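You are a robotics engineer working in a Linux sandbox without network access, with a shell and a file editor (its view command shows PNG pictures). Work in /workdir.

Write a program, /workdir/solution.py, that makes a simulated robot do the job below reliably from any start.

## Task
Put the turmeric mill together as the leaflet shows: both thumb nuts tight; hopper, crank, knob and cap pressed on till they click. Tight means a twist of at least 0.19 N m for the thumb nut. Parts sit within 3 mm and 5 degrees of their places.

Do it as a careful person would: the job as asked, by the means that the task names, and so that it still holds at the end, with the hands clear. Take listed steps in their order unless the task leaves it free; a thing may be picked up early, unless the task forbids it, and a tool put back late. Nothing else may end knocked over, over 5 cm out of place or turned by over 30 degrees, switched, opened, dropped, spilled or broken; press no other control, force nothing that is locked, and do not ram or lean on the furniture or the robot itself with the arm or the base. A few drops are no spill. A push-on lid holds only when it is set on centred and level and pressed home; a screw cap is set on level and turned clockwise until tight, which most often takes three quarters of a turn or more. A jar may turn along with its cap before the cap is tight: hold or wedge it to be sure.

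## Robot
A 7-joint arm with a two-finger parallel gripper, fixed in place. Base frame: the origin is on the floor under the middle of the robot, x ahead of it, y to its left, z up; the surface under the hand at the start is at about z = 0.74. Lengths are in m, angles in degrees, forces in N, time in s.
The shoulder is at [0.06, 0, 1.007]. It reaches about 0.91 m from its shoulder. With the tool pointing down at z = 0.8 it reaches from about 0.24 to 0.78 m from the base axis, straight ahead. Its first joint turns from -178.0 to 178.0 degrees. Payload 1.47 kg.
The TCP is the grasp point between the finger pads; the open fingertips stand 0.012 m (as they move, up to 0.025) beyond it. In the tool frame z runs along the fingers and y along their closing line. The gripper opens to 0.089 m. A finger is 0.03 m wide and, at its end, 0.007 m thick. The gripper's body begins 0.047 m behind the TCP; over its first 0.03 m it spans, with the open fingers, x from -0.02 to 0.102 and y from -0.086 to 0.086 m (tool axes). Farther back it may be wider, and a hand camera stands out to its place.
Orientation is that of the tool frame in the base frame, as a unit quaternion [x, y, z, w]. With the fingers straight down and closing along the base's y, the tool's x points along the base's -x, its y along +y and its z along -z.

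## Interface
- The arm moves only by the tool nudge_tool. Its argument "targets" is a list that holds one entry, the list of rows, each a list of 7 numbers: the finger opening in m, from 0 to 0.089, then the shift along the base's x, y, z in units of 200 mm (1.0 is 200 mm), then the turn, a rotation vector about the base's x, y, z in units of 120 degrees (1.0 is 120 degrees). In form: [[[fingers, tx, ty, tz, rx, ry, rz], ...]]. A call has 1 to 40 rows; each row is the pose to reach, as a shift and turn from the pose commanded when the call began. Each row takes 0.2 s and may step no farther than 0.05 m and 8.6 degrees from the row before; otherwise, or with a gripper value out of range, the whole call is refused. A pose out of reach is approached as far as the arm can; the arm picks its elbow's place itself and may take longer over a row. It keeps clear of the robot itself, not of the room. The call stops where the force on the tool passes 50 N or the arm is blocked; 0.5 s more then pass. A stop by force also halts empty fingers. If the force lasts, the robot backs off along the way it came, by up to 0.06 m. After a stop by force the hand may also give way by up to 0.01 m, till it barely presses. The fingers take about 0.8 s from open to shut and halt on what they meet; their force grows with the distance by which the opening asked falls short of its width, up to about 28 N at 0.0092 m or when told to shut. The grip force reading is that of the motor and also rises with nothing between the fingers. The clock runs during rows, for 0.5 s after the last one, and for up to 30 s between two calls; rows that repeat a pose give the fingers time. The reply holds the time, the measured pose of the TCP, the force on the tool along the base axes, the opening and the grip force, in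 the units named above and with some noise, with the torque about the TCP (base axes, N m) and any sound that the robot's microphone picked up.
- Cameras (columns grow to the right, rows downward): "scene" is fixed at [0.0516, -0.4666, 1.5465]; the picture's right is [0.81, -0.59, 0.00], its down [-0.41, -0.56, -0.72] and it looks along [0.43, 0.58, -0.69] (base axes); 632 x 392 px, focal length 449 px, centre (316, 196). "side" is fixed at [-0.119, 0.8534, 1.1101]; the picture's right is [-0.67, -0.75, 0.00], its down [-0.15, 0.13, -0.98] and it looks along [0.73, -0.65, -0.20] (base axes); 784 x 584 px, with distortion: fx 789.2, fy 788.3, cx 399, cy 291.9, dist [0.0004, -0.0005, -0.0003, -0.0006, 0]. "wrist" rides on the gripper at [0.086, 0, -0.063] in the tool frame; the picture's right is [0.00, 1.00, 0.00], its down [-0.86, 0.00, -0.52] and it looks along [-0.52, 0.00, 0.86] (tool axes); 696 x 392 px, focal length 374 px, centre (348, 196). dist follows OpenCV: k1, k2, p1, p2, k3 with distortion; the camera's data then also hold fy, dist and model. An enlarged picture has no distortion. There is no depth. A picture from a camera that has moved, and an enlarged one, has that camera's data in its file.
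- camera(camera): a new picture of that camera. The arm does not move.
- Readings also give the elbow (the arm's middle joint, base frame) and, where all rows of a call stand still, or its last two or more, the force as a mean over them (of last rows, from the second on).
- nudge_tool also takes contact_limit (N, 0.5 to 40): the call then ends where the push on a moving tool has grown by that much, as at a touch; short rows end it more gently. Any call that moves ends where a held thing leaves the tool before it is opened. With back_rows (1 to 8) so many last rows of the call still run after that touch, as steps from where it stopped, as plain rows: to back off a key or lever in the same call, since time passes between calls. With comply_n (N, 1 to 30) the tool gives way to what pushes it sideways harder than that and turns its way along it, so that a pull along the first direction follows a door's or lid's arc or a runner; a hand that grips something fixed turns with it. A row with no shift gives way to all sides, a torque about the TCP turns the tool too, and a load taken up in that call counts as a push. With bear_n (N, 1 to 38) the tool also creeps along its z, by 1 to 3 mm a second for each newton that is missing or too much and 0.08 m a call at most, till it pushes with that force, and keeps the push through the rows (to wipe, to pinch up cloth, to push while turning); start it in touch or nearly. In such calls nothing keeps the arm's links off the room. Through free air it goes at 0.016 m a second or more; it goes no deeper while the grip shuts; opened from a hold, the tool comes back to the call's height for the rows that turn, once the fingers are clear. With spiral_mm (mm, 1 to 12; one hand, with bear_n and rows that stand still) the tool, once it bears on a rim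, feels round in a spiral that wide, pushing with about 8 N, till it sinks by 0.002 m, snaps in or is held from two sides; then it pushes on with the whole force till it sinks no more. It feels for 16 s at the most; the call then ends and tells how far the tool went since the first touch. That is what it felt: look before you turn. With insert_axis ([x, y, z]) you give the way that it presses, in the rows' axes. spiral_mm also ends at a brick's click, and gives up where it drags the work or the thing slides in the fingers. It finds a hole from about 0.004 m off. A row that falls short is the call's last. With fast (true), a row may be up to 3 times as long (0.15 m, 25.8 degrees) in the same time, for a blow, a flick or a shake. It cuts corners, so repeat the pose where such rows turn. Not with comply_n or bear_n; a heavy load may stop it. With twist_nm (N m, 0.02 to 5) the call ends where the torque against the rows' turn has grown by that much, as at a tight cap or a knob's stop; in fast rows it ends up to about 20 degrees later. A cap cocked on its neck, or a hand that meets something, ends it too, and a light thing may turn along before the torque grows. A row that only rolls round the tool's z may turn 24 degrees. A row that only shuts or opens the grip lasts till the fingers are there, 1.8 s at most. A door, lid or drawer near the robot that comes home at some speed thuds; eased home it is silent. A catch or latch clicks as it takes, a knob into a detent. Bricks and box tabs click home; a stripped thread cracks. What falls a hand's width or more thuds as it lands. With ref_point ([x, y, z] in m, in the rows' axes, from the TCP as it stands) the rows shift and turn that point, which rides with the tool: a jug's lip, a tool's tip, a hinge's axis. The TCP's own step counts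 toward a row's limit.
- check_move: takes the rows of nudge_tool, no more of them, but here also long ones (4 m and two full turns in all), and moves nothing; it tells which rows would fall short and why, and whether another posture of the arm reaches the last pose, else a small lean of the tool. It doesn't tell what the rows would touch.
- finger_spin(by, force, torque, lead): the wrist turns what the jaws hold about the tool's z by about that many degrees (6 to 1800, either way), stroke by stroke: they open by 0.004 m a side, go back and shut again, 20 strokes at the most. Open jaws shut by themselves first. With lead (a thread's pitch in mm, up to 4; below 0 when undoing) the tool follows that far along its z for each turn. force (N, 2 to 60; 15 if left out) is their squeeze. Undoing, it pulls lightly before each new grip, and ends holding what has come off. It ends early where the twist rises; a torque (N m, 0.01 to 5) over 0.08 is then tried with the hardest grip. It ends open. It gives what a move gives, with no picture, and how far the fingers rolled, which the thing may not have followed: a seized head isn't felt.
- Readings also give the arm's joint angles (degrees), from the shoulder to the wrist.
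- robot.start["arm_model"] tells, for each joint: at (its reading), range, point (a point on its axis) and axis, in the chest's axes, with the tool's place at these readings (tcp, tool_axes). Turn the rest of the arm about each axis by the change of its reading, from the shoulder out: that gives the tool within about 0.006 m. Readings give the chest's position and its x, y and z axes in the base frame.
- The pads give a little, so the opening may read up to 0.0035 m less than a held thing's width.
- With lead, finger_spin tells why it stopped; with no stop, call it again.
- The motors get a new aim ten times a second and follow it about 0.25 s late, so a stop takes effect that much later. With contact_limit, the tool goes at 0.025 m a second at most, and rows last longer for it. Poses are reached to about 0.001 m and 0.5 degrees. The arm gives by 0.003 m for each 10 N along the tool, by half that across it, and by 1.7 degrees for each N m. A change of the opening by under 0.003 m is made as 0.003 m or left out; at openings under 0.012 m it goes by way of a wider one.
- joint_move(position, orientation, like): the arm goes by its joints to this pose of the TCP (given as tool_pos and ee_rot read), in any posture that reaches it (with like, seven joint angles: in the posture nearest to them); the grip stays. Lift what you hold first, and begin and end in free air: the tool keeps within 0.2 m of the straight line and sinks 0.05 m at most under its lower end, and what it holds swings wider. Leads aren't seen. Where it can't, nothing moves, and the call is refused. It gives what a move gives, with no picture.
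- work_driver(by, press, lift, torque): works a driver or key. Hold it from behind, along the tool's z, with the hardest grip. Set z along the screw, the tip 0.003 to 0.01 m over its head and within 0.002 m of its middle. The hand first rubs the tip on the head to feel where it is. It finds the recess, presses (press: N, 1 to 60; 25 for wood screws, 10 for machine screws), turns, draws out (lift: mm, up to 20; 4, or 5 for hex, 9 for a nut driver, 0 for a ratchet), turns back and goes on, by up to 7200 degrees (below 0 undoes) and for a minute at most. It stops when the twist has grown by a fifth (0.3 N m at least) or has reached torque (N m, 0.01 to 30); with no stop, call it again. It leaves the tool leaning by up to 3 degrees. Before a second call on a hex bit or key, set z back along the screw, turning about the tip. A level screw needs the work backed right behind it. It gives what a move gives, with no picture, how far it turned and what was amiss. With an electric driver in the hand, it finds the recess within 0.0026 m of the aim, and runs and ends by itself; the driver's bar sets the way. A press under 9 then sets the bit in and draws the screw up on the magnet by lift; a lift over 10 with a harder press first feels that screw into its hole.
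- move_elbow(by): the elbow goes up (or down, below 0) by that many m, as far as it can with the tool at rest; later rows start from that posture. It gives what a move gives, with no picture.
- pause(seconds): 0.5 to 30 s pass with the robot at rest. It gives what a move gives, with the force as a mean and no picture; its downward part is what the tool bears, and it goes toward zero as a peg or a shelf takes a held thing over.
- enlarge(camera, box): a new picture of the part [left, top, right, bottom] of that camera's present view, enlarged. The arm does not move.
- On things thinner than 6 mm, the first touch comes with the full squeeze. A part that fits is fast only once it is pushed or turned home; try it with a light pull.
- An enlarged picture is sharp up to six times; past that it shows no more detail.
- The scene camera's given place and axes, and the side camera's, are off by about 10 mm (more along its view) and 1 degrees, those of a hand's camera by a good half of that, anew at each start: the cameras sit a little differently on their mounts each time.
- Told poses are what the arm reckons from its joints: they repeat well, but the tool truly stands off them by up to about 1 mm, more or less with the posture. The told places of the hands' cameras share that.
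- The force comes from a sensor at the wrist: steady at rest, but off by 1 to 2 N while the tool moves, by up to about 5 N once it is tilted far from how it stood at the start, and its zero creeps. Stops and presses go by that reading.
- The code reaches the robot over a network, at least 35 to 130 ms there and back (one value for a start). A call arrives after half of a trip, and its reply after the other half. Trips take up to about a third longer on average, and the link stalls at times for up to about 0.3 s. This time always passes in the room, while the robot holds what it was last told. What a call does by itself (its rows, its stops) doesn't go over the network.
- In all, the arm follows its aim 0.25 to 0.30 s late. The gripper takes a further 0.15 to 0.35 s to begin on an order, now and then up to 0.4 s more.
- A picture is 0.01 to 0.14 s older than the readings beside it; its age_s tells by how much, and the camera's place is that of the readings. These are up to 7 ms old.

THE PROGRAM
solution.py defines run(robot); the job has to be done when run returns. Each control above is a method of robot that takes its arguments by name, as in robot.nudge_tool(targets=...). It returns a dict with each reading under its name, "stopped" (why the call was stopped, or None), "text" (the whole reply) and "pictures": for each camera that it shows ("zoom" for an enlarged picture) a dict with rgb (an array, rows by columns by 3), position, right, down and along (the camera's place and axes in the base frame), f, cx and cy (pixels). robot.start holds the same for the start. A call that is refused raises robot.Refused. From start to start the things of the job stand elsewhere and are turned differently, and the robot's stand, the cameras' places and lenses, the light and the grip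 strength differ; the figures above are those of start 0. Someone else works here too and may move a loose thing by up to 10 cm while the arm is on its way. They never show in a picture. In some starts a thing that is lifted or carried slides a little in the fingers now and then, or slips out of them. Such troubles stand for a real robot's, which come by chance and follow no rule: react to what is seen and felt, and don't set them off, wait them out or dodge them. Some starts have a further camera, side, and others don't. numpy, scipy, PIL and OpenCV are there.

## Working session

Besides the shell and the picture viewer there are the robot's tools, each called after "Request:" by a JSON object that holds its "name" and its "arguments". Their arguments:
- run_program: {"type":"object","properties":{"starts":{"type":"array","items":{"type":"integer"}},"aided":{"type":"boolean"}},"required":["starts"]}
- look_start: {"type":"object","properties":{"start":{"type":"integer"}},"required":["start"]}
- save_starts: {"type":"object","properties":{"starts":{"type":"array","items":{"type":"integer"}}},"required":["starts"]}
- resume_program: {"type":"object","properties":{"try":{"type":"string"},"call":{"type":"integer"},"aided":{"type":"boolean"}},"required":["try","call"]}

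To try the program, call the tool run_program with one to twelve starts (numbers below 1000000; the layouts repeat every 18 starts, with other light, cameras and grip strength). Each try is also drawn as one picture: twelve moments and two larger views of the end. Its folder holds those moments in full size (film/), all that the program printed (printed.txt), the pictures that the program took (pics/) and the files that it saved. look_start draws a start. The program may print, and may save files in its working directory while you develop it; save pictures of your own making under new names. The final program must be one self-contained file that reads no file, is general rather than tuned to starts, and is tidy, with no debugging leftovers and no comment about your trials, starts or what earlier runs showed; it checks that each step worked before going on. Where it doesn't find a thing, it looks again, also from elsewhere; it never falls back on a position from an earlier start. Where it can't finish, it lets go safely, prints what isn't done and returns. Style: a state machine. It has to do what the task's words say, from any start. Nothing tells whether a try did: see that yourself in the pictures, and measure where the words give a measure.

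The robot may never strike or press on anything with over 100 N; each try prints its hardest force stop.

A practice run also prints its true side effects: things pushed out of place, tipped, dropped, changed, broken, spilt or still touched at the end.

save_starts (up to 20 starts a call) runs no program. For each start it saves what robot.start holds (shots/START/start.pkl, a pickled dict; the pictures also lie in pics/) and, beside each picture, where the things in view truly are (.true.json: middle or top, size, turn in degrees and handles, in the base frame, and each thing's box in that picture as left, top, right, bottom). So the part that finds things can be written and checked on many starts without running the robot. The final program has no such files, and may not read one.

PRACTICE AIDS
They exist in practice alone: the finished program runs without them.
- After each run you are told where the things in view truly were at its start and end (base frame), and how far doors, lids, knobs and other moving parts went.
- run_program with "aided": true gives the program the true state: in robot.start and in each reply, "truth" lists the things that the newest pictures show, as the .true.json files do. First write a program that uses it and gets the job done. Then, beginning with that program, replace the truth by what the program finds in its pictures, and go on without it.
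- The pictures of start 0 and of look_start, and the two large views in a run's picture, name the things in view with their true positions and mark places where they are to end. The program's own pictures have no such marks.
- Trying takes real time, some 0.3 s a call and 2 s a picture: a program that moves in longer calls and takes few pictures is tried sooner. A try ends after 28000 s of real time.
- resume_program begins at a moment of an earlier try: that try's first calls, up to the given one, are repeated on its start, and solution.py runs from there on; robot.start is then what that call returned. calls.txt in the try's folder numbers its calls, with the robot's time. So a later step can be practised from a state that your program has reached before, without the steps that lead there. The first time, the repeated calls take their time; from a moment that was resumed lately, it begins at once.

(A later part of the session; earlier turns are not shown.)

```bash
cd /workdir && cat dev/p4_arm.py dev/p5_plan.py
```

```text
# ---------------------------------------------------------------- the arm

FINGERS_DOWN = np.diag([-1.0, 1.0, -1.0])


def tool_attitude(yaw, lean=0.0):
    """Fingers down with the camera toward yaw + 180; a positive lean lifts the camera's side."""
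    return turn([0, 0, yaw]) @ turn([0, lean, 0]) @ FINGERS_DOWN


def tip_length(opening):
    """How far the fingertips stand beyond the TCP."""
    return math.sqrt(0.055 ** 2 - (opening / 2 - 0.009) ** 2) - 0.030


def tilt_and_yaw(R):
    """Splits a tool attitude into a turn about the vertical and a tilt that follows it."""
    hinge = np.cross(-UP, R[:, 2])
    tilt = unit(hinge) * angle_between(-UP, R[:, 2])
    return tilt, heading((turn(-tilt) @ R @ FINGERS_DOWN)[:, 0])


class Kinematics:
    """Tells which poses the arm reaches, and where its links then are."""

    def __init__(self, start):
        model = start["arm_model"]
        chest = np.array(start["chest position"])
        self.at = np.radians(model["at"])
        self.low, self.high = np.radians(model["range"]).T
        self.points = np.array(model["point"]) + chest
        self.axes = unit(np.array(model["axis"]))
        self.tool = Pose(model["tcp"] + chest, Rotation.from_matrix(np.array(model["tool_axes"]).T).as_matrix())
        self.shoulder = self.points[1]

    def forward(self, q):
        """The tool's pose, and a point and the axis of each joint."""
        turns = Rotation.from_rotvec(self.axes * (q - self.at)[:, None]).as_matrix()
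        R, t = np.eye(3), np.zeros(3)
        points, axes = np.empty((7, 3)), np.empty((7, 3))
        for k in range(7):
            points[k], axes[k] = R @ self.points[k] + t, R @ self.axes[k]
            R = R @ turns[k]
            t = points[k] - R @ self.points[k]
        return Pose(t, R) @ self.tool, points, axes

    def solve(self, goal):
        """Joint angles in degrees with the elbow up, or None where the pose is out of reach."""
        wrist = goal.p - 0.247 * goal.axis - self.shoulder
        if not 0.2 < np.linalg.norm(wrist) < 0.73:
            return None
        azimuth = heading(wrist)
        q = np.radians([azimuth, 10, 0, 90, 0, 75, wrap(azimuth - 180 - tilt_and_yaw(goal.R)[1])])
        moving = [0, 1, 3, 4, 5, 6]
        for _ in range(25):
            pose, points, axes = self.forward(q)
            miss = np.r_[goal.p - pose.p, 0.2 * np.radians(turn_vector(goal.R @ pose.R.T))]
            if np.linalg.norm(miss) < 0.3 * MM:
                q[6] = wrap(q[6], 2 * np.pi)
                inside = ((q > self.low + 0.03) & (q < self.high - 0.03)).all()
                return np.degrees(q) if inside and q[3] < math.radians(170) else None
            J = np.vstack([np.cross(axes, pose.p - points).T, 0.2 * axes.T])[:, moving]
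            step = np.linalg.solve(J.T @ J + 1e-5 * np.eye(6), J.T @ miss)
            q[moving] += step * min(1.0, 0.5 / np.abs(step).max())
        return None

    def links(self, joints):
        """Points along the forearm and the wrist."""
        pose, points, axes = self.forward(np.radians(joints))
        bend = points[4] + axes[4] * np.dot(points[3] - points[4], axes[4])
        chain = [points[3], bend, points[4], points[6] - 0.097 * pose.axis, points[6]]
        return np.vstack([line_points(a, b, 0.025)[0] for a, b in zip(chain, chain[1:])])


class Arm:
    """Moves and pictures. Rows count from the pose last commanded, which is kept as aim."""

    def __init__(self, robot):
        self.robot = robot
        self.reading = robot.start
        self.opening = WIDE_OPEN
        self.kinematics = Kinematics(robot.start)
        self.mount = Pose()
        self.offsets = []
        self.lens = self.view(robot.start["pictures"]["wrist"])
        self.aim = self.pose

    @property
    def read_pose(self):
        return Pose(self.reading["tool_pos"], Rotation.from_quat(self.reading["ee_rot"]).as_matrix())

    @property
    def pose(self):
        """The tool's pose, without the steady offset between its reading and the camera's."""
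        offset = np.median(self.offsets, 0)
        return self.read_pose.shifted(offset[:3]).turned(offset[3:])

    @property
    def joints(self):
        return np.array(self.reading["joint angles"])

    @property
    def width(self):
        return self.reading["grip_width"]

    @property
    def force(self):
        return np.array(self.reading["wrist_force"])

    @property
    def hand_camera(self):
        """The camera's pose in the tool's frame."""
        return TOLD_CAMERA @ self.mount

    def call(self, control, aim=None, **arguments):
        """Runs a control that should end at aim. Returns why it stopped, if it did."""
        self.reading = getattr(self.robot, control)(**arguments)
        stopped = self.reading["stopped"]
        give = (4 + 0.4 * np.linalg.norm(self.force)) * MM
        self.aim = self.pose if aim is None or stopped or self.pose.gap(aim)[0] > give else aim
        return stopped

    def send(self, poses, **options):
        """Runs through the poses, one a row."""
        for first in range(0, len(poses), 40):
            batch, origin = poses[first:first + 40], self.aim
            rows = [[self.opening, *(pose.p - origin.p) / 0.2, *turn_vector(pose.R @ origin.R.T) / 120] for pose in batch]
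            aim = None if "bear_n" in options else batch[-1]
            if self.call("nudge_tool", aim, targets=[np.array(rows).tolist()], **options) or self.aim is not aim:
                break
        return self.reading["stopped"]

    def line(self, goal, step=0.03, rest=1, **options):
        """Goes straight to a pose."""
        return self.send(straight(self.aim, goal, step) + [goal] * rest, **options)

    def shift(self, by, **options):
        return self.line(self.aim.shifted(by), **options)

    def stand(self, rows=2, **options):
        return self.send([self.aim] * rows, **options)

    def set_opening(self, opening):
        self.opening = float(np.clip(opening, 0.0, WIDE_OPEN))
        self.stand(2)

    def swing(self, goal, joints):
        """Goes to a pose by the joints, in free air."""
        offset = np.median(self.offsets, 0)
        told = goal.shifted(-offset[:3]).turned(-offset[3:])
        return self.call("joint_move", goal, position=told.p.tolist(), like=joints.tolist(),
                         orientation=Rotation.from_matrix(told.R).as_quat().tolist())

    def view(self, picture):
        view, read = View(picture, self.mount, self.width), self.read_pose
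        self.offsets.append(np.r_[view.tool.p - read.p, turn_vector(view.tool.R @ read.R.T)])
        return view

    def look(self, point=None, span=None):
        """A picture from the hand; with a point, enlarged so that it is span high there."""
        if point is not None:
            Q = (self.pose @ self.hand_camera).inner(point)
            half = max(self.lens.f * span / Q[2] / 2, self.lens.extent[1] / 12) * self.lens.extent / self.lens.extent[1]
            if half[1] < 0.45 * self.lens.extent[1]:
                middle = np.clip(self.lens.centre + self.lens.f * Q[:2] / Q[2], half, self.lens.extent - half)
                frame = [int(round(edge)) for edge in (*(middle - half), *(middle + half))]
                return self.view(self.robot.enlarge(camera="wrist", box=frame)["pictures"]["zoom"])
        return self.view(self.robot.camera(camera="wrist")["pictures"]["wrist"])

    def facing(self, point, distance, R, row=0.0):
        """The tool pose from which the camera sees a point; row is its angle below the picture's middle."""
        sight = distance * np.array([0, math.sin(math.radians(row)), math.cos(math.radians(row))])
        return Pose(point - R @ self.hand_camera.outer(sight), R)


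def straight(start, goal, step):
    distance, angle = start.gap(goal)
    count = max(1, math.ceil(distance / step), math.ceil(angle / 8))
    return [start.towards(goal, k / count) for k in range(1, count + 1)]


# ---------------------------------------------------------------- planning moves and grips

def hand_boxes(opening):
    """The hand as boxes in the tool's frame, for its half with positive y: low corner, high corner."""
    tip, gap = tip_length(opening) / MM, opening / 2 / MM
    return MM * np.array([[-15, gap, tip - 8, 15, gap + 7, tip],
                          [-15, gap, tip - 38, 15, gap + 13, tip - 8],
                          [-15, 14, -50, 15, gap + 42, tip - 38],
                          [-20, -50, -77, 20, 50, tip - 72],
                          [-38, -55, -150, 38, 55, -72],
                          [-56, -30, -130, 0, 30, -78],
                          [20, -16, -120, 102, 16, -47]])


def finger_shape(opening):
    x0, y0, _, x1, y1, _ = hand_boxes(opening)[1] / MM
    tip = tip_length(opening) / MM
    return Shape(box(x0, x1, y0 - 0.5, y1, -50, tip), box(x0, x1, -y1, 0.5 - y0, -50, tip))


def lowest(boxes, tool):
    """The height of each box's lowest corner."""
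    middle, half = (boxes[:, :3] + boxes[:, 3:]) / 2, (boxes[:, 3:] - boxes[:, :3]) / 2
    up = tool.R[2]
    return tool.p[2] + middle @ [up[0], -abs(up[1]), up[2]] - half @ np.abs(up)


def room(boxes, tool, points):
    """The least distance between the hand and the points."""
    Q = tool.inner(points)
    Q = Q[(np.abs(Q) < [0.16, 0.14, 0.2]).all(1)]
    Q[:, 1] = np.abs(Q[:, 1])
    outside = np.maximum(boxes[:, None, :3] - Q, Q - boxes[:, None, 3:])
    return (np.linalg.norm(np.maximum(outside, 0), axis=2) + np.minimum(outside.max(2), 0)).min(initial=0.05)


class Planner:
    """Finds postures and ways that keep the arm clear of given points."""

    LINK_RADIUS = 0.055

    def __init__(self, arm):
        self.arm, self.kinematics = arm, arm.kinematics

    def link_room(self, joints, points):
        links = self.kinematics.links(joints)
        gap = cdist(links, points[::3]).min(initial=1.0)
        return min(gap, links[:, 2].min() - TABLE_Z) - self.LINK_RADIUS

    def posture(self, tool, boxes, points, margin):
        """Joint angles for a pose in which all stays clear, or None."""
        if lowest(boxes[2:], tool).min() < TABLE_Z + 6 * MM or room(boxes, tool, points) < margin:
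            return None
        joints = self.kinematics.solve(tool)
        return joints if joints is not None and self.link_room(joints, points) > 0.01 else None

    def raised(self, tool, height):
        """The pose that much higher, drawn in toward the shoulder as far as reach asks, and its joints."""
        inward = unit((self.kinematics.shoulder - tool.p) * [1, 1, 0])
        for drawn in (0, 0.02, 0.04, 0.07, 0.1):
            pose = tool.shifted(height * UP + drawn * inward)
            joints = self.kinematics.solve(pose)
            if joints is not None:
                return pose, joints
        return None, None

    def swing_room(self, start, end, boxes, points):
        count = 2 + int(np.abs((end - start) * [1, 1, 1, 1, 0.5, 0.5, 0.25]).max() / 1.5)
        least = 1.0
        for joints in np.linspace(start, end, count):
            tool = self.kinematics.forward(np.radians(joints))[0]
            least = min(least, room(boxes, tool, points), lowest(boxes, tool).min() - TABLE_Z,
                        self.link_room(joints, points))
        return least

    def travel(self, goal, boxes, points):
        """Takes the tool to a pose: up as far as needed, across by the joints, and down."""
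        arm = self.arm
        here = arm.aim
        ways = []
        for height in min(here.p[2], goal.p[2]) + np.arange(0, 0.34, 0.03):
            up, up_joints = self.raised(here, height - here.p[2]) if height > here.p[2] else (here, arm.joints)
            over, over_joints = self.raised(goal, max(height - goal.p[2], 0))
            if up is not None and over is not None:
                ways.append((self.swing_room(up_joints, over_joints, boxes, points), len(ways), up, over, over_joints))
                if ways[-1][0] > 0.03:
                    break
        if not ways or max(ways)[0] < 0.008:
            raise Setback("no clear way for the arm")
        _, _, up, over, over_joints = max(ways)
        stopped = (up is not here and arm.line(up, rest=0)) or arm.swing(over, over_joints) or arm.line(goal)
        if stopped:
            raise Setback(f"the arm was stopped on its way ({stopped})")


class Setback(Exception):
    """A step that did not go as planned."""


def grip_pose(hold, spin, lean, up):
    """The tool's pose in a part's frame; up is the vertical in that frame as the part lies."""
    R = tool_attitude(spin, lean)
    slope = np.dot(R[:, 0], up)
    aside = np.clip(15 * slope, -10, 10)
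    depth = (hold.dip - (15 - abs(aside)) * abs(slope)) / -np.dot(R[:, 2], up)
    return Pose(MM * (hold.point + R @ [aside, 0, depth]) - R[:, 2] * tip_length(hold.width * MM), R)


@dataclass
class Grip:
    """One way to take a part, and the pose to which the hand can then bring it."""
    hold: Hold
    spin: float
    lean: float
    goal: Pose = None
    cost: float = 0.0

    @property
    def opening(self):
        return min((self.hold.width + 16) * MM, WIDE_OPEN)

    def on(self, pose):
        """The tool's pose for a part that rests in this pose."""
        return pose @ grip_pose(self.hold, self.spin, self.lean, pose.R[2])


@dataclass(eq=False)
class Thing:
    name: str
    shape: Shape
    pose: Pose
    loose: bool = True

    @property
    def points(self):
        return self.pose.outer(self.shape.hull)

    @property
    def middle(self):
        return self.pose.outer(self.shape.middle)

    @property
    def lying(self):
        return abs(self.pose.axis[2]) < 0.7
```

```bash
cd /workdir && cat dev/x_lib.py dev/x_e2.py dev/fake.py dev/build.py
```

```text
import pickle
LOG=[]
def log(*a):
    s=' '.join(str(np.round(x,2)) if isinstance(x,(np.ndarray,float)) else str(x) for x in a); open('log.txt','a').write(s+'\n')
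def dump(v): return dict(rgb=v.rgb,position=v.told.p,right=v.told.R[:,0],down=v.told.R[:,1],along=v.told.R[:,2],f=v.f,cx=v.centre[0]+.5,cy=v.centre[1]+.5)
NS=[0]
def snap(name,view,items=()):
    im=(255*(view.rgb/255.)**0.75).astype(np.uint8)
    for sh,pose,*scr in items:
        o=Outline(view,sh,pose,scr[0] if scr else ())
        for u in o.pixels(pose)[0]: cv2.circle(im,(int(round(u[0]*16)),int(round(u[1]*16))),10,(255,0,255),-1,cv2.LINE_AA,4)
    NS[0]+=1; cv2.imwrite(f's{NS[0]:03d}_{name.replace(" ","_")}.jpg',im[:,:,::-1])

START0={'scoop':(0.491,0.313,116),'ring burr':(.75,.221,54),'spindle':(.64,.37,0),'spacer':(.593,.512,0),'cone burr':(.622,.242,0),'auger':(.483,.004,0),'bridge':(.388,-.062,84),
 'bush':(.431,-.23,0),'fineness ring':(.58,-.215,0),'hopper':(.799,.068,0),'thumb nut':(.707,.135,0),'thumb nut2':(.569,-.069,0),'crank':(.496,.154,-82),'knob':(.553,.019,-95),'cap':(.714,-.131,0)}
BASE=['stopped','text','time_s','tool_pos','ee_rot','wrist_force','moment','grip_width','finger_force','joint angles','elbow','chest position','chest axes','pictures','truth','joints allow','mean force']
class X:
    def __init__(s,robot):
        s.robot=robot; s.arm=Arm(robot); s.arm.mount.p=np.array([.3,-1.0,9.1])*MM; s.arm.mount.R=turn([-.62,.74,.3]); s.pl=Planner(s.arm)
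        s.mill=Thing('mill',MILL,upright([0.6189,0.1242,0.7405],-90),False); s.things=[s.mill]
        for n,(x,y,w) in START0.items():
            p=upright([x,y,0.7405],w); n=n.rstrip('2')
            if n=='scoop': p=p@Pose([0,.02,0])
            if n=='crank': p=p@Pose([-.0315,0,0])
            if n=='spindle': s.things.append(Thing('holder',HOLDER,upright([x,y,.74],-66),False)); p=p.shifted([0,0,.004])
            if n=='knob': p=Pose([x,y,.7535],turn([0,0,w])@turn([0,90,0]))@Pose([0,0,-.019])
            s.things.append(Thing(n,SHAPES[n],p))
    def pts(s,*but): return np.vstack([t.points for t in s.things if t not in but])
    def say(s,tag):
        r=s.arm.reading; z=s.mill.pose.inner((s.arm.pose@s.held).p)/MM if getattr(s,'held',None) else s.mill.pose.inner(s.arm.pose.outer([0,0,tip_length(s.arm.width)]))/MM
        log('  ',tag,'t',r['time_s'],z.round(1),'F',np.array(r['wrist_force']),'w',round(r['grip_width']*1000,1),r['finger_force'],'|',r['stopped'],{k:v for k,v in r.items() if not any(k.startswith(b) for b in BASE)} or '',[l for l in r['text'].split('\n') if not any(l.startswith(b) for b in BASE) and l.split(':')[0] not in r] or '')
    def grips(s,thing,pose,holds,leans):
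        pts=s.pts(thing,*[t for t in s.things if t.name=='holder' and thing.name=='spindle'])
        for hold in holds:
            up=pose.R[2]
            spins=[heading(up),heading(up)+180] if abs(up[2])<.7 else np.arange(hold.spin,hold.spin+360,hold.step)
            for lean in leans:
                for spin in spins:
                    g=Grip(hold,spin,lean)
                    if (pose.R@tool_attitude(spin,lean))[2,2]>-.5: continue
                    tool=g.on(pose); boxes=hand_boxes(g.opening)
                    q=s.pl.posture(tool,boxes,pts,.004)
                    if q is None or s.pl.posture(tool.shifted(UP*.06),boxes,pts,.004) is None: continue
                    g.cost=abs(lean)/10+abs(q[6])/150-room(boxes,tool,pts)/.02*1
                    yield g
    def direct(s,thing,job,pose):
        period=PERIODS.get(job.name); pts=s.pts(thing)
        for g in sorted(s.grips(thing,pose,HOLDS[job.name][:1],job.leans),key=lambda g:g.cost):
            for yaw in job.yaws:
                if period and abs(wrap(yaw-g.spin,period))>1: continue
                g.goal=s.mill.pose@upright(np.array(job.seat)*MM,yaw-g.spin)
                tool=g.goal.shifted(UP*(job.release-job.seat[2])*MM)@pose.inverse()@g.on(pose)
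                r=room(hand_boxes(g.hold.width*MM+.004),tool,pts)
                if r>-.002 and s.arm.kinematics.solve(tool) is not None and s.arm.kinematics.solve(tool.shifted(UP*(job.entry-job.release+15)*MM)) is not None:
                    log(job.name,'grip',g.spin,g.lean,yaw,'room',r*1000); return g
    def screens(s,*but):
        arm=s.arm; return [(finger_shape(arm.width),arm.pose)]+[(t.shape,t.pose) for t in s.things if t not in but and np.linalg.norm(t.middle-arm.pose.p)<.25]
    def pick(s,thing,g):
        arm=s.arm; sh=thing.shape; n=thing.name; arm.set_opening(g.opening); s.held=None
        tool=g.on(thing.pose); up=UP*(thing.points[:,2].max()-lowest(hand_boxes(arm.opening),tool).min()+.03)
        s.pl.travel(tool.shifted(up),hand_boxes(arm.opening),s.pts())
        v=arm.look(thing.middle,sh.size*1.3+.02); scr=s.screens(thing)
        p,sc=fit([v],sh,thing.pose,(5,5,.5,*((2,2) if n=='spindle' else (0,0)),5 if n in PERIODS or thing.lying else 0),screens=scr); log('  found',(p.p-thing.pose.p)/MM,turn_vector(p.R@thing.pose.R.T),sc); snap(n+'_hover',v,[(sh,p,scr)])
        thing.pose=p; tool=g.on(p)
        arm.line(tool.shifted(up*.6),rest=0); arm.line(tool,contact_limit=8,step=.01); s.say('down')
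        arm.set_opening(max(g.hold.width*MM-.012,0))
        s.held=arm.pose.inverse()@p; s.held.p[1]-=s.held.outer(np.array(g.hold.point)*MM)[1]; s.say('shut')
        arm.shift(UP*.04); s.say('lifted'); s.inhand(thing,g)
    def inhand(s,thing,g,v=None):
        arm=s.arm; sh=thing.shape; p=arm.pose@s.held; thing.pose=p
        v=v or arm.look(thing.middle,sh.size*1.3+.01); scr=s.screens(thing)
        q,sc=fit([v],sh,p,(1,.5,.5,2,2,2),screens=scr,pivot=np.array(g.hold.point)*MM,axes=arm.pose.R); h=arm.pose.inverse()@q
        log('  inhand',(h.p-s.held.p)/MM,turn_vector(h.R@s.held.R.T),sc); snap(thing.name+'_hand',v,[(sh,q,scr)]); s.held=h; thing.pose=q
    def load(s,thing):
        Q=s.held.outer(thing.shape.hull); Q[:,1]=abs(Q[:,1]); return np.vstack([hand_boxes(s.arm.width),np.r_[Q.min(0)*[1,0,1],Q.max(0)]])
    def put(s,pose,**k): return s.arm.line(pose@s.held.inverse(),**k)
    def height(s): return s.mill.pose.inner((s.arm.pose@s.held).p)[2]/MM
    def thing(s,n,loose=True): return next(t for t in s.things if t.name==n and t.loose==loose)
    def shift_part(s,thing,job):
        pts=s.pts(thing); spots=[np.array([.06,0,.7405])+r*level(a) for r in (.5,.56,.62) for a in range(-45,46,6)]
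        spots=sorted((p for p in spots if np.linalg.norm((pts-p)[:,:2],axis=1).min()>.06),key=lambda p:np.linalg.norm(p-thing.pose.p))
        for g in sorted(s.grips(thing,thing.pose,HOLDS[job.name],(0,10,20,30,40)),key=lambda g:g.cost):
            for p in spots[:6]:
                for yaw in range(0,360,30):
                    goal=upright(p,yaw)
                    if s.pl.posture(g.on(goal),hand_boxes(g.opening),pts,.01) is not None and s.direct(thing,job,goal):
                        log('shift to',p,yaw,g.spin,g.lean); s.pick(thing,g)
                        s.pl.travel(goal.shifted(UP*.02)@s.held.inverse(),s.load(thing),pts); s.put(goal.shifted(-UP*.001),contact_limit=3,step=.005); s.say('set down')
                        s.arm.set_opening(g.opening); s.arm.shift(UP*.05); thing.pose=goal; return
    def aim(s,thing,g,job):
        arm=s.arm; foot=g.goal.p+UP*(job.entry-job.seat[2])*MM
        wide=arm.look(); s.inhand(thing,g); scr=s.screens(s.mill)
        m,sc=fit([wide],MILL,s.mill.pose,(1,1,1,0,0,.3),screens=scr,reaches=(2,1.2,.7)); log('  mill',(m.p-s.mill.pose.p)/MM,m.yaw,sc); snap(job.name+'_mill',wide,[(MILL,m,scr)])
        move=m@s.mill.pose.inverse(); seat=move@g.goal; way=UP
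        if job.mate!='mill':
            mate=s.thing(job.mate,False); v=arm.look(foot-UP*.01,.06); scr=s.screens(mate)
            p,sc=fit([v],mate.shape,move@mate.pose,(.3,.3,.7,2,2,0) if job.mate=='spindle' else (1,1,1,0,0,3),screens=scr,pivot=np.array([0,0,.005]),reaches=(6,4,3,2,1.2,.7,.5)); snap(job.name+'_mate',v,[(mate.shape,p,scr)])
            top=p.outer([0,0,.129] if job.mate=='spindle' else [.066,0,.0242]); log('  mate',m.inner(p.p)/MM,m.inner(top)/MM,sc)
            mate.pose=move.inverse()@p; way=p.axis
            return seat,lambda z:Pose(top+way*(z*MM-m.inner(top)[2]),turn(np.degrees(np.cross(UP,way)))@seat.R)
        return seat,lambda z:seat.shifted(UP*(z-job.seat[2])*MM)
    def bring(s,job):
        arm=s.arm; thing=s.thing(job.name)
        g=s.direct(thing,job,thing.pose)
        if g is None: s.shift_part(thing,job); g=s.direct(thing,job,thing.pose)
        s.pick(thing,g)
        hover=g.goal.shifted(UP*(job.entry-job.seat[2]+14)*MM)
        if job.name=='scoop': hover=g.goal.shifted(s.mill.pose.R@[0,-.085,.02])
        s.pl.travel(hover@s.held.inverse(),s.load(thing),s.pts(thing)); s.say('hover')
        return thing,g
    def do(s,job):
        arm=s.arm; thing,g=s.bring(job); seat,at=s.aim(thing,g,job)
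        if job.name=='scoop':
            s.put(seat.shifted(s.mill.pose.R@[0,-.075,.002])); s.put(seat.shifted(s.mill.pose.R@[0,.002,.002]),contact_limit=4,step=.01); s.say('slid')
            s.put((arm.pose@s.held).shifted(-UP*.003),contact_limit=3); s.say('down')
        else:
            s.put(at(job.entry+3)); s.say('above')
            for k in range(3):
                stop=s.put(at(job.release),contact_limit=8,step=.005); s.say('in')
                if not stop or s.height()<job.release+4: break
                snap(job.name+'_stuck',arm.look((arm.pose@s.held).p,.06))
                arm.stand(3,bear_n=10,spiral_mm=3,insert_axis=[0,0,-1]); s.say('spiral')
        if job.name=='thumb nut':
            for k in range(5):
                arm.call('finger_spin',by=1800,force=15,torque=.3,lead=1); arm.opening=arm.width; s.say('spin')
                if arm.reading['stopped'] or 'tight' in arm.reading['text']: break
        if job.press is not None and job.name!='hopper': arm.stand(8,bear_n=20,insert_axis=[0,0,-1]); s.say('bear')
        arm.set_opening(min(g.hold.width*MM+.008,.089)); s.say('open'); s.held=None
        arm.shift(UP*max(.03,s.pts()[:,2].max()*0+.7405+(job.entry+12)*MM-lowest(hand_boxes(arm.opening),arm.pose).min())); s.say('up')
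        thing.pose=g.goal; thing.loose=False
        v=arm.look(thing.middle,thing.shape.size*1.2+.05); scr=s.screens(thing); snap(job.name+'_after',v,[(thing.shape,seat,scr)])
        if job.press is not None:
            top=seat.outer([0,0,{'crank':.0117}.get(job.name,thing.shape.high[2])]); arm.set_opening(job.press*MM)
            R=tool_attitude(s.mill.pose.yaw+(180 if abs(wrap(tilt_and_yaw(arm.aim.R)[1]-s.mill.pose.yaw))>90 else 0))
            tool=Pose(top+UP*tip_length(arm.opening),R); s.pl.travel(tool.shifted(UP*.03),hand_boxes(arm.opening),s.pts())
            arm.line(tool.shifted(-UP*.003),contact_limit=3,step=.005); s.say('touch')
            arm.stand(10,bear_n=38); s.say('press'); arm.shift(UP*.015); 
            arm.line(tool.shifted(-UP*.003),contact_limit=3,step=.002); s.say('touch'); arm.shift(UP*.04)
            snap(job.name+'_pressed',arm.look(thing.middle,thing.shape.size*1.2+.05),[(thing.shape,seat,s.screens(thing))])
    def refind(s,job):
        arm=s.arm; arm.set_opening(.089); thing=s.thing(job.name); s.held=None; arm.shift(UP*.05)
        T=s.robot.camera(camera='scene')['truth']+s.robot.camera(camera='wrist')['truth']
        T=[t for t in T if t['name'].endswith(job.name)]; log('truth',T)
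        t=min(T,key=lambda t:t['centre'][2]); x,y,z=t['centre']; w=t['yaw']; n=job.name
        if n=='knob': thing.pose=Pose([x,y,.7535],turn([0,0,w])@turn([0,90,0]))@Pose([0,0,-.019]); return True
        if t['tilt']>3 or z>.77: return False
        p=upright([x,y,0.7405],w)
        if n=='scoop': p=p@Pose([0,.02,0])
        if n=='crank': p=p@Pose([-.0315,0,0])
        thing.pose=p; return True
def run(robot):
    np.set_printoptions(suppress=True)
    s=X(robot)
    for job in JOBS:
        for k in range(3):
            try: s.do(job); break
            except Setback as e:
                log('SETBACK',e)
                if not s.refind(job): return
# kinematic stand-in for the robot: catches coding errors before a real run
import pickle,sys,numpy as np,os
from scipy.spatial.transform import Rotation as Ro
sys.path.insert(0,'/workdir'); import solution as S
class Fake:
    class Refused(Exception): pass
    def __init__(s,n=0):
        s.start=pickle.load(open(f'/workdir/shots/{n}/start.pkl','rb')); s.r=dict(s.start); s.K=S.Kinematics(s.start); s.n=0
    def pose(s): return S.Pose(s.r['tool_pos'],Ro.from_quat(s.r['ee_rot']).as_matrix())
    def set(s,p):
        s.r=dict(s.r); s.r['tool_pos']=p.p.tolist(); s.r['ee_rot']=Ro.from_matrix(p.R).as_quat().tolist(); q=s.K.solve(p); s.n+=1
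        if q is not None: s.r['joint angles']=q.tolist()
        else: print('unreachable',p.p)
        return s.r
    def nudge_tool(s,targets,**k):
        r=targets[0][-1]; s.r=dict(s.r,grip_width=r[0]); return s.set(s.pose().shifted(np.array(r[1:4])*.2).turned(np.array(r[4:])*120))
    def joint_move(s,position,orientation,like): return s.set(S.Pose(position,Ro.from_quat(orientation).as_matrix()))
    def pic(s):
        c=s.pose()@S.TOLD_CAMERA; return dict(rgb=np.zeros((392,696,3),np.uint8),position=c.p,right=c.R[:,0],down=c.R[:,1],along=c.R[:,2],f=374,cx=348,cy=196)
    def camera(s,camera): return dict(pictures={'wrist':s.pic()})
    def enlarge(s,camera,box): return dict(pictures={'zoom':s.pic()})
    def finger_spin(s,**k): return s.r
    def pause(s,**k): return s.r
if __name__=='__main__':
    os.makedirs('/tmp/fk',exist_ok=True); os.chdir('/tmp/fk'); os.system('rm -f /tmp/fk/*'); S.run(Fake(int(sys.argv[1]) if len(sys.argv)>1 else 0))
import glob,sys,re
def source(extra=()):
    return ''.join(open(f).read() for f in sorted(glob.glob('/workdir/dev/p[0-9]*_*.py'))+list(extra))
if __name__=='__main__':
    open('/workdir/solution.py','w').write(source(sys.argv[1:]))
```

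```bash
cd /workdir && cat dev/meas.py dev/t_find.py dev/t_parts.py dev/x_survey.py dev/mont.py dev/x_t.py && ls runs pics shots | head -120; nproc; free -g
```

```text
import sys,pickle; sys.path.insert(0,'/workdir/dev')
import build; exec(build.source())
def overlay(view,items,scale=1):
    im=cv2.resize(view.rgb,None,fx=scale,fy=scale,interpolation=cv2.INTER_CUBIC)
    im=(255*(im/255.)**0.7).astype(np.uint8)
    for sh,pose,*scr in items:
        o=Outline(view,sh,pose,scr[0] if scr else ())
        for u in (o.pixels(pose)[0]+.5)*scale-.5: cv2.circle(im,(int(round(u[0]*16)),int(round(u[1]*16))),12,(255,0,255),-1,cv2.LINE_AA,4)
    return im
def save(name,ims,cols):
    H=max(i.shape[0] for i in ims);W=max(i.shape[1] for i in ims)
    M=np.zeros((H*((len(ims)+cols-1)//cols),W*cols,3),np.uint8)
    for k,i in enumerate(ims): M[k//cols*H:k//cols*H+i.shape[0],k%cols*W:k%cols*W+i.shape[1]]=i
    cv2.imwrite('/workdir/pics/'+name+'.png',M[:,:,::-1])
def tri(views,pix):
    A=np.zeros((3,3));b=np.zeros(3)
    for v,u in zip(views,pix):
        d=unit(v.rays(np.array(u)));M=np.eye(3)-np.outer(d,d);A+=M;b+=M@v.camera.p
    X=np.linalg.solve(A,b);return X,[np.round(v.project(X)-u,1) for v,u in zip(views,pix)]
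def alledges(sh,eye,step):
    parts=[e for pc in sh.pieces for e in pc.edges(eye,step)]
    return np.vstack([p for p,_ in parts]),np.vstack([t for _,t in parts])
def dimfit(views,make,dims,pose,mount=None,reaches=(4,3,2,1.5,1,1,.7,.7),free='xyw',fixed=(),count=70,posestiff=1e-3):
    names=[k for k in dims if k not in fixed]
    def place(x): 
        d=dict(zip(free,x)); return pose.turned([d.get('u',0),d.get('v',0),d.get('w',0)]).shifted(MM*np.array([d.get('x',0),d.get('y',0),d.get('z',0)]))
    for reach in reaches:
        sh=make(**dims); Js=[];rs=[];ws=[];ss=[]
        for v in views:
            eye=pose.inner(v.camera.p); ps=v.pixel_size(pose.outer(sh.middle)); step=max(sh.size/count,2.5*ps)*1.0137
            P,T=alledges(sh,eye,step); seen=~sh.hides(P,eye)&v.shows(v.project(pose.outer(P)),3)
            if seen.sum()<10: continue
            o=Outline.__new__(Outline);o.view=v;o.P=P[seen];o.T=T[seen]
            rp=max(reach*MM/ps,2); o.pixel=ps; of,n,w=o.match(pose,rp); q=o.pixels(pose)[0]+of[:,None]*n
            f=lambda PP,po,cam=None:((v.project(po.outer(PP),cam)-q)*n).sum(1)
            r=f(o.P,pose); J=[(f(o.P,place(.01*e))-r)/.01 for e in np.eye(len(free))]
            for k in names:
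                P2=alledges(make(**{**dims,k:dims[k]+1e-4}),eye,step)[0]
                J.append((f(P2[seen],pose)-r)/1e-4 if len(P2)==len(P) else 0*r)
            if mount is not None:
                J+=[(f(o.P,pose,v.camera@Pose(.01*MM*e[:3],turn(.01*e[3:])))-r)/.01 for e in np.eye(6)]
            Js.append(np.array(J).T);rs.append(r);ws.append(w);ss.append(0*r+rp/2.5)
        J=np.vstack(Js);r=np.concatenate(rs);w0=np.concatenate(ws);s=np.concatenate(ss);x=np.zeros(J.shape[1])
        st=np.r_[np.full(len(free),posestiff),np.full(len(names),10.),np.full(0 if mount is None else 6,.1)]
        for _ in range(5):
            w=w0/(1+((r+J@x)/s)**2)**2; x=-np.linalg.solve(J.T@(w[:,None]*J)+np.diag(st),J.T@(w*r))
        pose=place(x[:len(free)])
        for k,d in zip(names,x[len(free):]): dims[k]+=d
        if mount is not None:
            m=mount@Pose(MM*x[-6:-3],turn(x[-3:])); mount.p,mount.R=m.p,m.R
        e=r+J@x
    print('rms px',np.sqrt((w*e*e).sum()/w.sum()).round(2),'pose',pose.p.round(4),round(pose.yaw,2),{k:round(float(v),2) for k,v in dims.items()})
    if mount is not None: print('mount',(mount.p/MM).round(2),turn_vector(mount.R).round(3))
    return pose

def truth(start):
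    import json,glob
    T={}
    for f in glob.glob(f'/workdir/shots/{start%18}/pics/*.true.json'):
        d=json.load(open(f))
        for t in (d if isinstance(d,list) else d['things']): T[(t['name'],tuple(t['centre']))]=t
    return list(T.values())
NAMES={'catch scoop':'scoop','six-sided ring burr':'ring burr','mill spindle':'spindle','brass spacer':'spacer','cone burr':'cone burr','feed auger':'auger','bearing bridge':'bridge','flanged bush':'bush','fineness ring':'fineness ring','brass hopper':'hopper','thumb nut':'thumb nut','mill crank':'crank','crank knob':'knob','red spindle cap':'cap'}
def true_pose(t):
    n=NAMES[t['name']]; x,y,z=t['centre']; w=t['yaw']; p=upright([x,y,0.7405],w)
    if n=='scoop': p=p@Pose([0,.02,0])
    if n=='crank': p=p@Pose([-.0315,0,0])
    if n=='spindle': p=p.shifted([0,0,.004])
    if n=='knob': p=Pose([x,y,.7535],turn([0,0,w])@turn([0,-90,0]))@Pose([0,0,-.019])
    return n,p
def true_things(s): return [true_pose(t) for t in truth(s) if t['name'] in NAMES]
SURVEYS=(0,1,2,3,4,6,7,9,12,15)
def survey(s,m=None):
    m=m or Pose(); return [View(d,m) for d in pickle.load(open(f'/workdir/runs/010_start{s}/survey.pkl','rb'))],m
def csurvey(s):
    p,R=pickle.load(open('/workdir/dev/mounts.pkl','rb'))[s]; return survey(s,Pose(p,R))[0]
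exec(open('/workdir/dev/meas.py').read())
import time
def table_shade(V): return np.median(np.vstack([shades(v)[60:260:4,150:550:4].reshape(-1,3) for v in V]),0)
within=lambda p:0.2<p[0]<1.0 and -.62<p[1]<.66
res={}
for s in map(int,sys.argv[1:]):
    V,m=survey(s); tab=table_shade(V); t=time.time()
    F=[Finder(v,tab,.7405) for v in V]
    M=sorted(((sc,k,p) for k,f in enumerate(F) for sc,p in f.search(MILL,'green',Pose(),range(-140,-39,8),within)),key=lambda x:-x[0])
    print(s,'mill',[(round(sc,2),k,p.p[:2].round(3).tolist(),round(p.yaw)) for sc,k,p in M[:4]],round(time.time()-t,1))
    V=csurvey(s); F=[Finder(v,tab,.7405) for v in V]
    mill=max((x for f in F for x in f.search(MILL,'green',Pose(),range(-140,-39,8),within)),key=lambda x:x[0])[1]
    t=time.time(); L=[]
    for k,f in enumerate(F):
        for sc,p in f.search(LEAFLET_PLAN,'green',LEAFLET_STANCE,range(-130,-49,8),within):
            if sc>.1:
                p,su=fit([f.view],LEAFLET,p,(20,20,0,0,0,10),(12,8,5,3,2),f.screens); L.append((su,sc,k,p))
    L.sort(key=lambda x:-x[0]); print('  leaflet',[(round(su,2),round(sc,2),k,p.p[:2].round(3).tolist(),round(p.yaw)) for su,sc,k,p in L[:3]],round(time.time()-t,1))
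    res[s]=(mill.p,mill.R,L[0][3].p,L[0][3].R)
    pickle.dump(res[s],open(f'/workdir/dev/fix{s}.pkl','wb'))
exec(open('/workdir/dev/meas.py').read())
import time
def table_shade(V): return np.median(np.vstack([shades(v)[60:260:4,150:550:4].reshape(-1,3) for v in V]),0)
within=lambda p:0.2<p[0]<1.0 and -.62<p[1]<.66
KN=Pose([0,0,.013],turn([0,90,0]))
for s in map(int,sys.argv[1:]):
    V=csurvey(s); tab=table_shade(V); t=time.time()
    a=pickle.load(open(f'/workdir/dev/fix{s}.pkl','rb')); scr=[(MILL,Pose(*a[:2])),(LEAFLET,Pose(*a[2:]))]
    F=[Finder(v,tab,.7405,scr) for v in V]; T=true_things(s); line=[]
    for n in SHAPES:
        sh,col,st,per=SHAPES[n],COLOURS[n],Pose(),PERIODS.get(n)
        if n=='spindle': sh,col,per=HOLDER,'wood',90
        if n=='knob': st,per=KN,360
        R=[(sc,p,k) for k,f in enumerate(F) for sc,p in f.search(sh,col,st,range(0,per,10) if per else [0],within)]
        tr=[p for m,p in T if m==n]
        d=lambda p,q:np.linalg.norm((p.p-q.p)[:2])
        good=[max([sc for sc,p,k in R if d(p,q)<.005],default=0) for q in tr]
        bad=max([(sc,p.p[:2].round(2).tolist(),k) for sc,p,k in R if all(d(p,q)>.012 for q in tr)],default=(0,0,0))
        near=[m for m,p in T if bad[0] and np.linalg.norm(p.p[:2]-bad[1])<.05]
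        line.append(f"{n[:6]} {'/'.join('%.2f'%g for g in good)}"+(f" !{bad[0]:.2f}{near[0][:5] if near else bad[1]}" if bad[0]>.6*min(good,default=0) else ''))
    print(s,round(time.time()-t),' | '.join(line),flush=True)

import pickle
def dump(v,arm): return dict(rgb=v.rgb,position=v.told.p,right=v.told.R[:,0],down=v.told.R[:,1],along=v.told.R[:,2],f=v.f,cx=v.centre[0]+.5,cy=v.centre[1]+.5,tp=arm.pose.p,tR=arm.pose.R)
def run(robot):
    arm=Arm(robot); out=[];log=[]
    for x,y,yaw,lean in [(0.5,0.38,-160,20),(0.76,0.36,-160,40),(0.78,0.03,-180,40),(0.76,-0.28,-200,40),(0.5,-0.26,-200,20),(0.5,0.06,-180,20)]:
        goal=arm.facing(np.array([x,y,TABLE_Z]),0.43,tool_attitude(yaw,lean))
        q=arm.kinematics.solve(goal)
        if q is None: log.append(f'no {x} {y}'); continue
        arm.swing(goal,q); arm.stand(1)
        out.append(dump(arm.look(),arm)); log.append(f'{goal.p.round(3)} {q.round()} {np.round(arm.offsets[-1],4)}')
    pickle.dump(out,open('survey.pkl','wb')); open('log.txt','w').write('\n'.join(log))
import sys
from PIL import Image, ImageDraw
# usage: mont.py out cols scale crop(0/1) files...
out,cols,sc,crop=sys.argv[1],int(sys.argv[2]),float(sys.argv[3]),int(sys.argv[4]); fs=sys.argv[5:]
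ims=[]
for f in fs:
    im=Image.open(f).convert('RGB')
    if crop: w,h=im.size; im=im.crop(((w-h)//2,0,(w+h)//2,h))
    im=im.resize((int(im.width*sc),int(im.height*sc)),Image.LANCZOS); ImageDraw.Draw(im).text((3,3),f.split('/')[-1][:-4],fill=(255,255,0)); ims.append(im)
W=max(i.width for i in ims);H=max(i.height for i in ims)
M=Image.new('RGB',(W*cols,H*((len(ims)+cols-1)//cols)))
for k,im in enumerate(ims): M.paste(im,((k%cols)*W,(k//cols)*H))
M.save(out)

def run(robot):
    arm=Arm(robot); np.set_printoptions(suppress=True); arm.set_opening(0)
    for p,yaw,z in (((.6189,.0742),-90,.8985),((.6189,.1742),90,.8985)):
        goal=Pose([*p,z+tip_length(0)],tool_attitude(yaw)); up=goal.shifted(UP*.06)
        arm.swing(up,arm.kinematics.solve(up)); arm.line(goal.shifted(UP*.005)); arm.stand(2)
        def rep(tag): log(tag,arm.reading['time_s'],'aim',(arm.aim.p-goal.p)/MM,'pose',(arm.pose.p-goal.p)/MM,turn_vector(arm.pose.R@goal.R.T),'F',arm.force,np.array(arm.reading['moment']),arm.reading['stopped'])
        rep('above'); log(arm.joints)
        out=unit((goal.p-arm.kinematics.shoulder)*[1,1,0])
        for k in (0,.4,.8):
            for d in (3,6,9,12):
                g=goal.shifted(-UP*d*MM-k*d*MM*out); arm.line(g,step=.002,rest=2); arm.aim=g if not arm.reading['stopped'] else arm.aim; rep(f'k{k} d{d}')
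                if arm.force[2]>36: break
            arm.line(goal.shifted(UP*.005),step=.004,rest=2); rep('off')
        arm.line(goal.shifted(-UP*.001),step=.002); arm.stand(10,bear_n=30); rep('bear'); arm.line(up); rep('off')
pics:
lf0.png
lf12.png
m1.png
m2.png
m3.png
m4.png
scenes0.png
scenes1.png
scenes2.png

runs:
002_start0
003_start0
004_start0
005_start0
006_start0
007_start0
008_start0
009_start0
010_start0
010_start1
010_start12
010_start15
010_start2
010_start3
010_start4
010_start6
010_start7
010_start9
011_start0
012_start0
013_start0
014_start0
015_start0
016_start0

shots:
0
1
10
11
12
13
14
15
16
17
2
3
4
5
6
7
8
9
2
               total        used        free      shared  buff/cache   available
Mem:               3           0           3           0           0           3
Swap:              0           0           0
```

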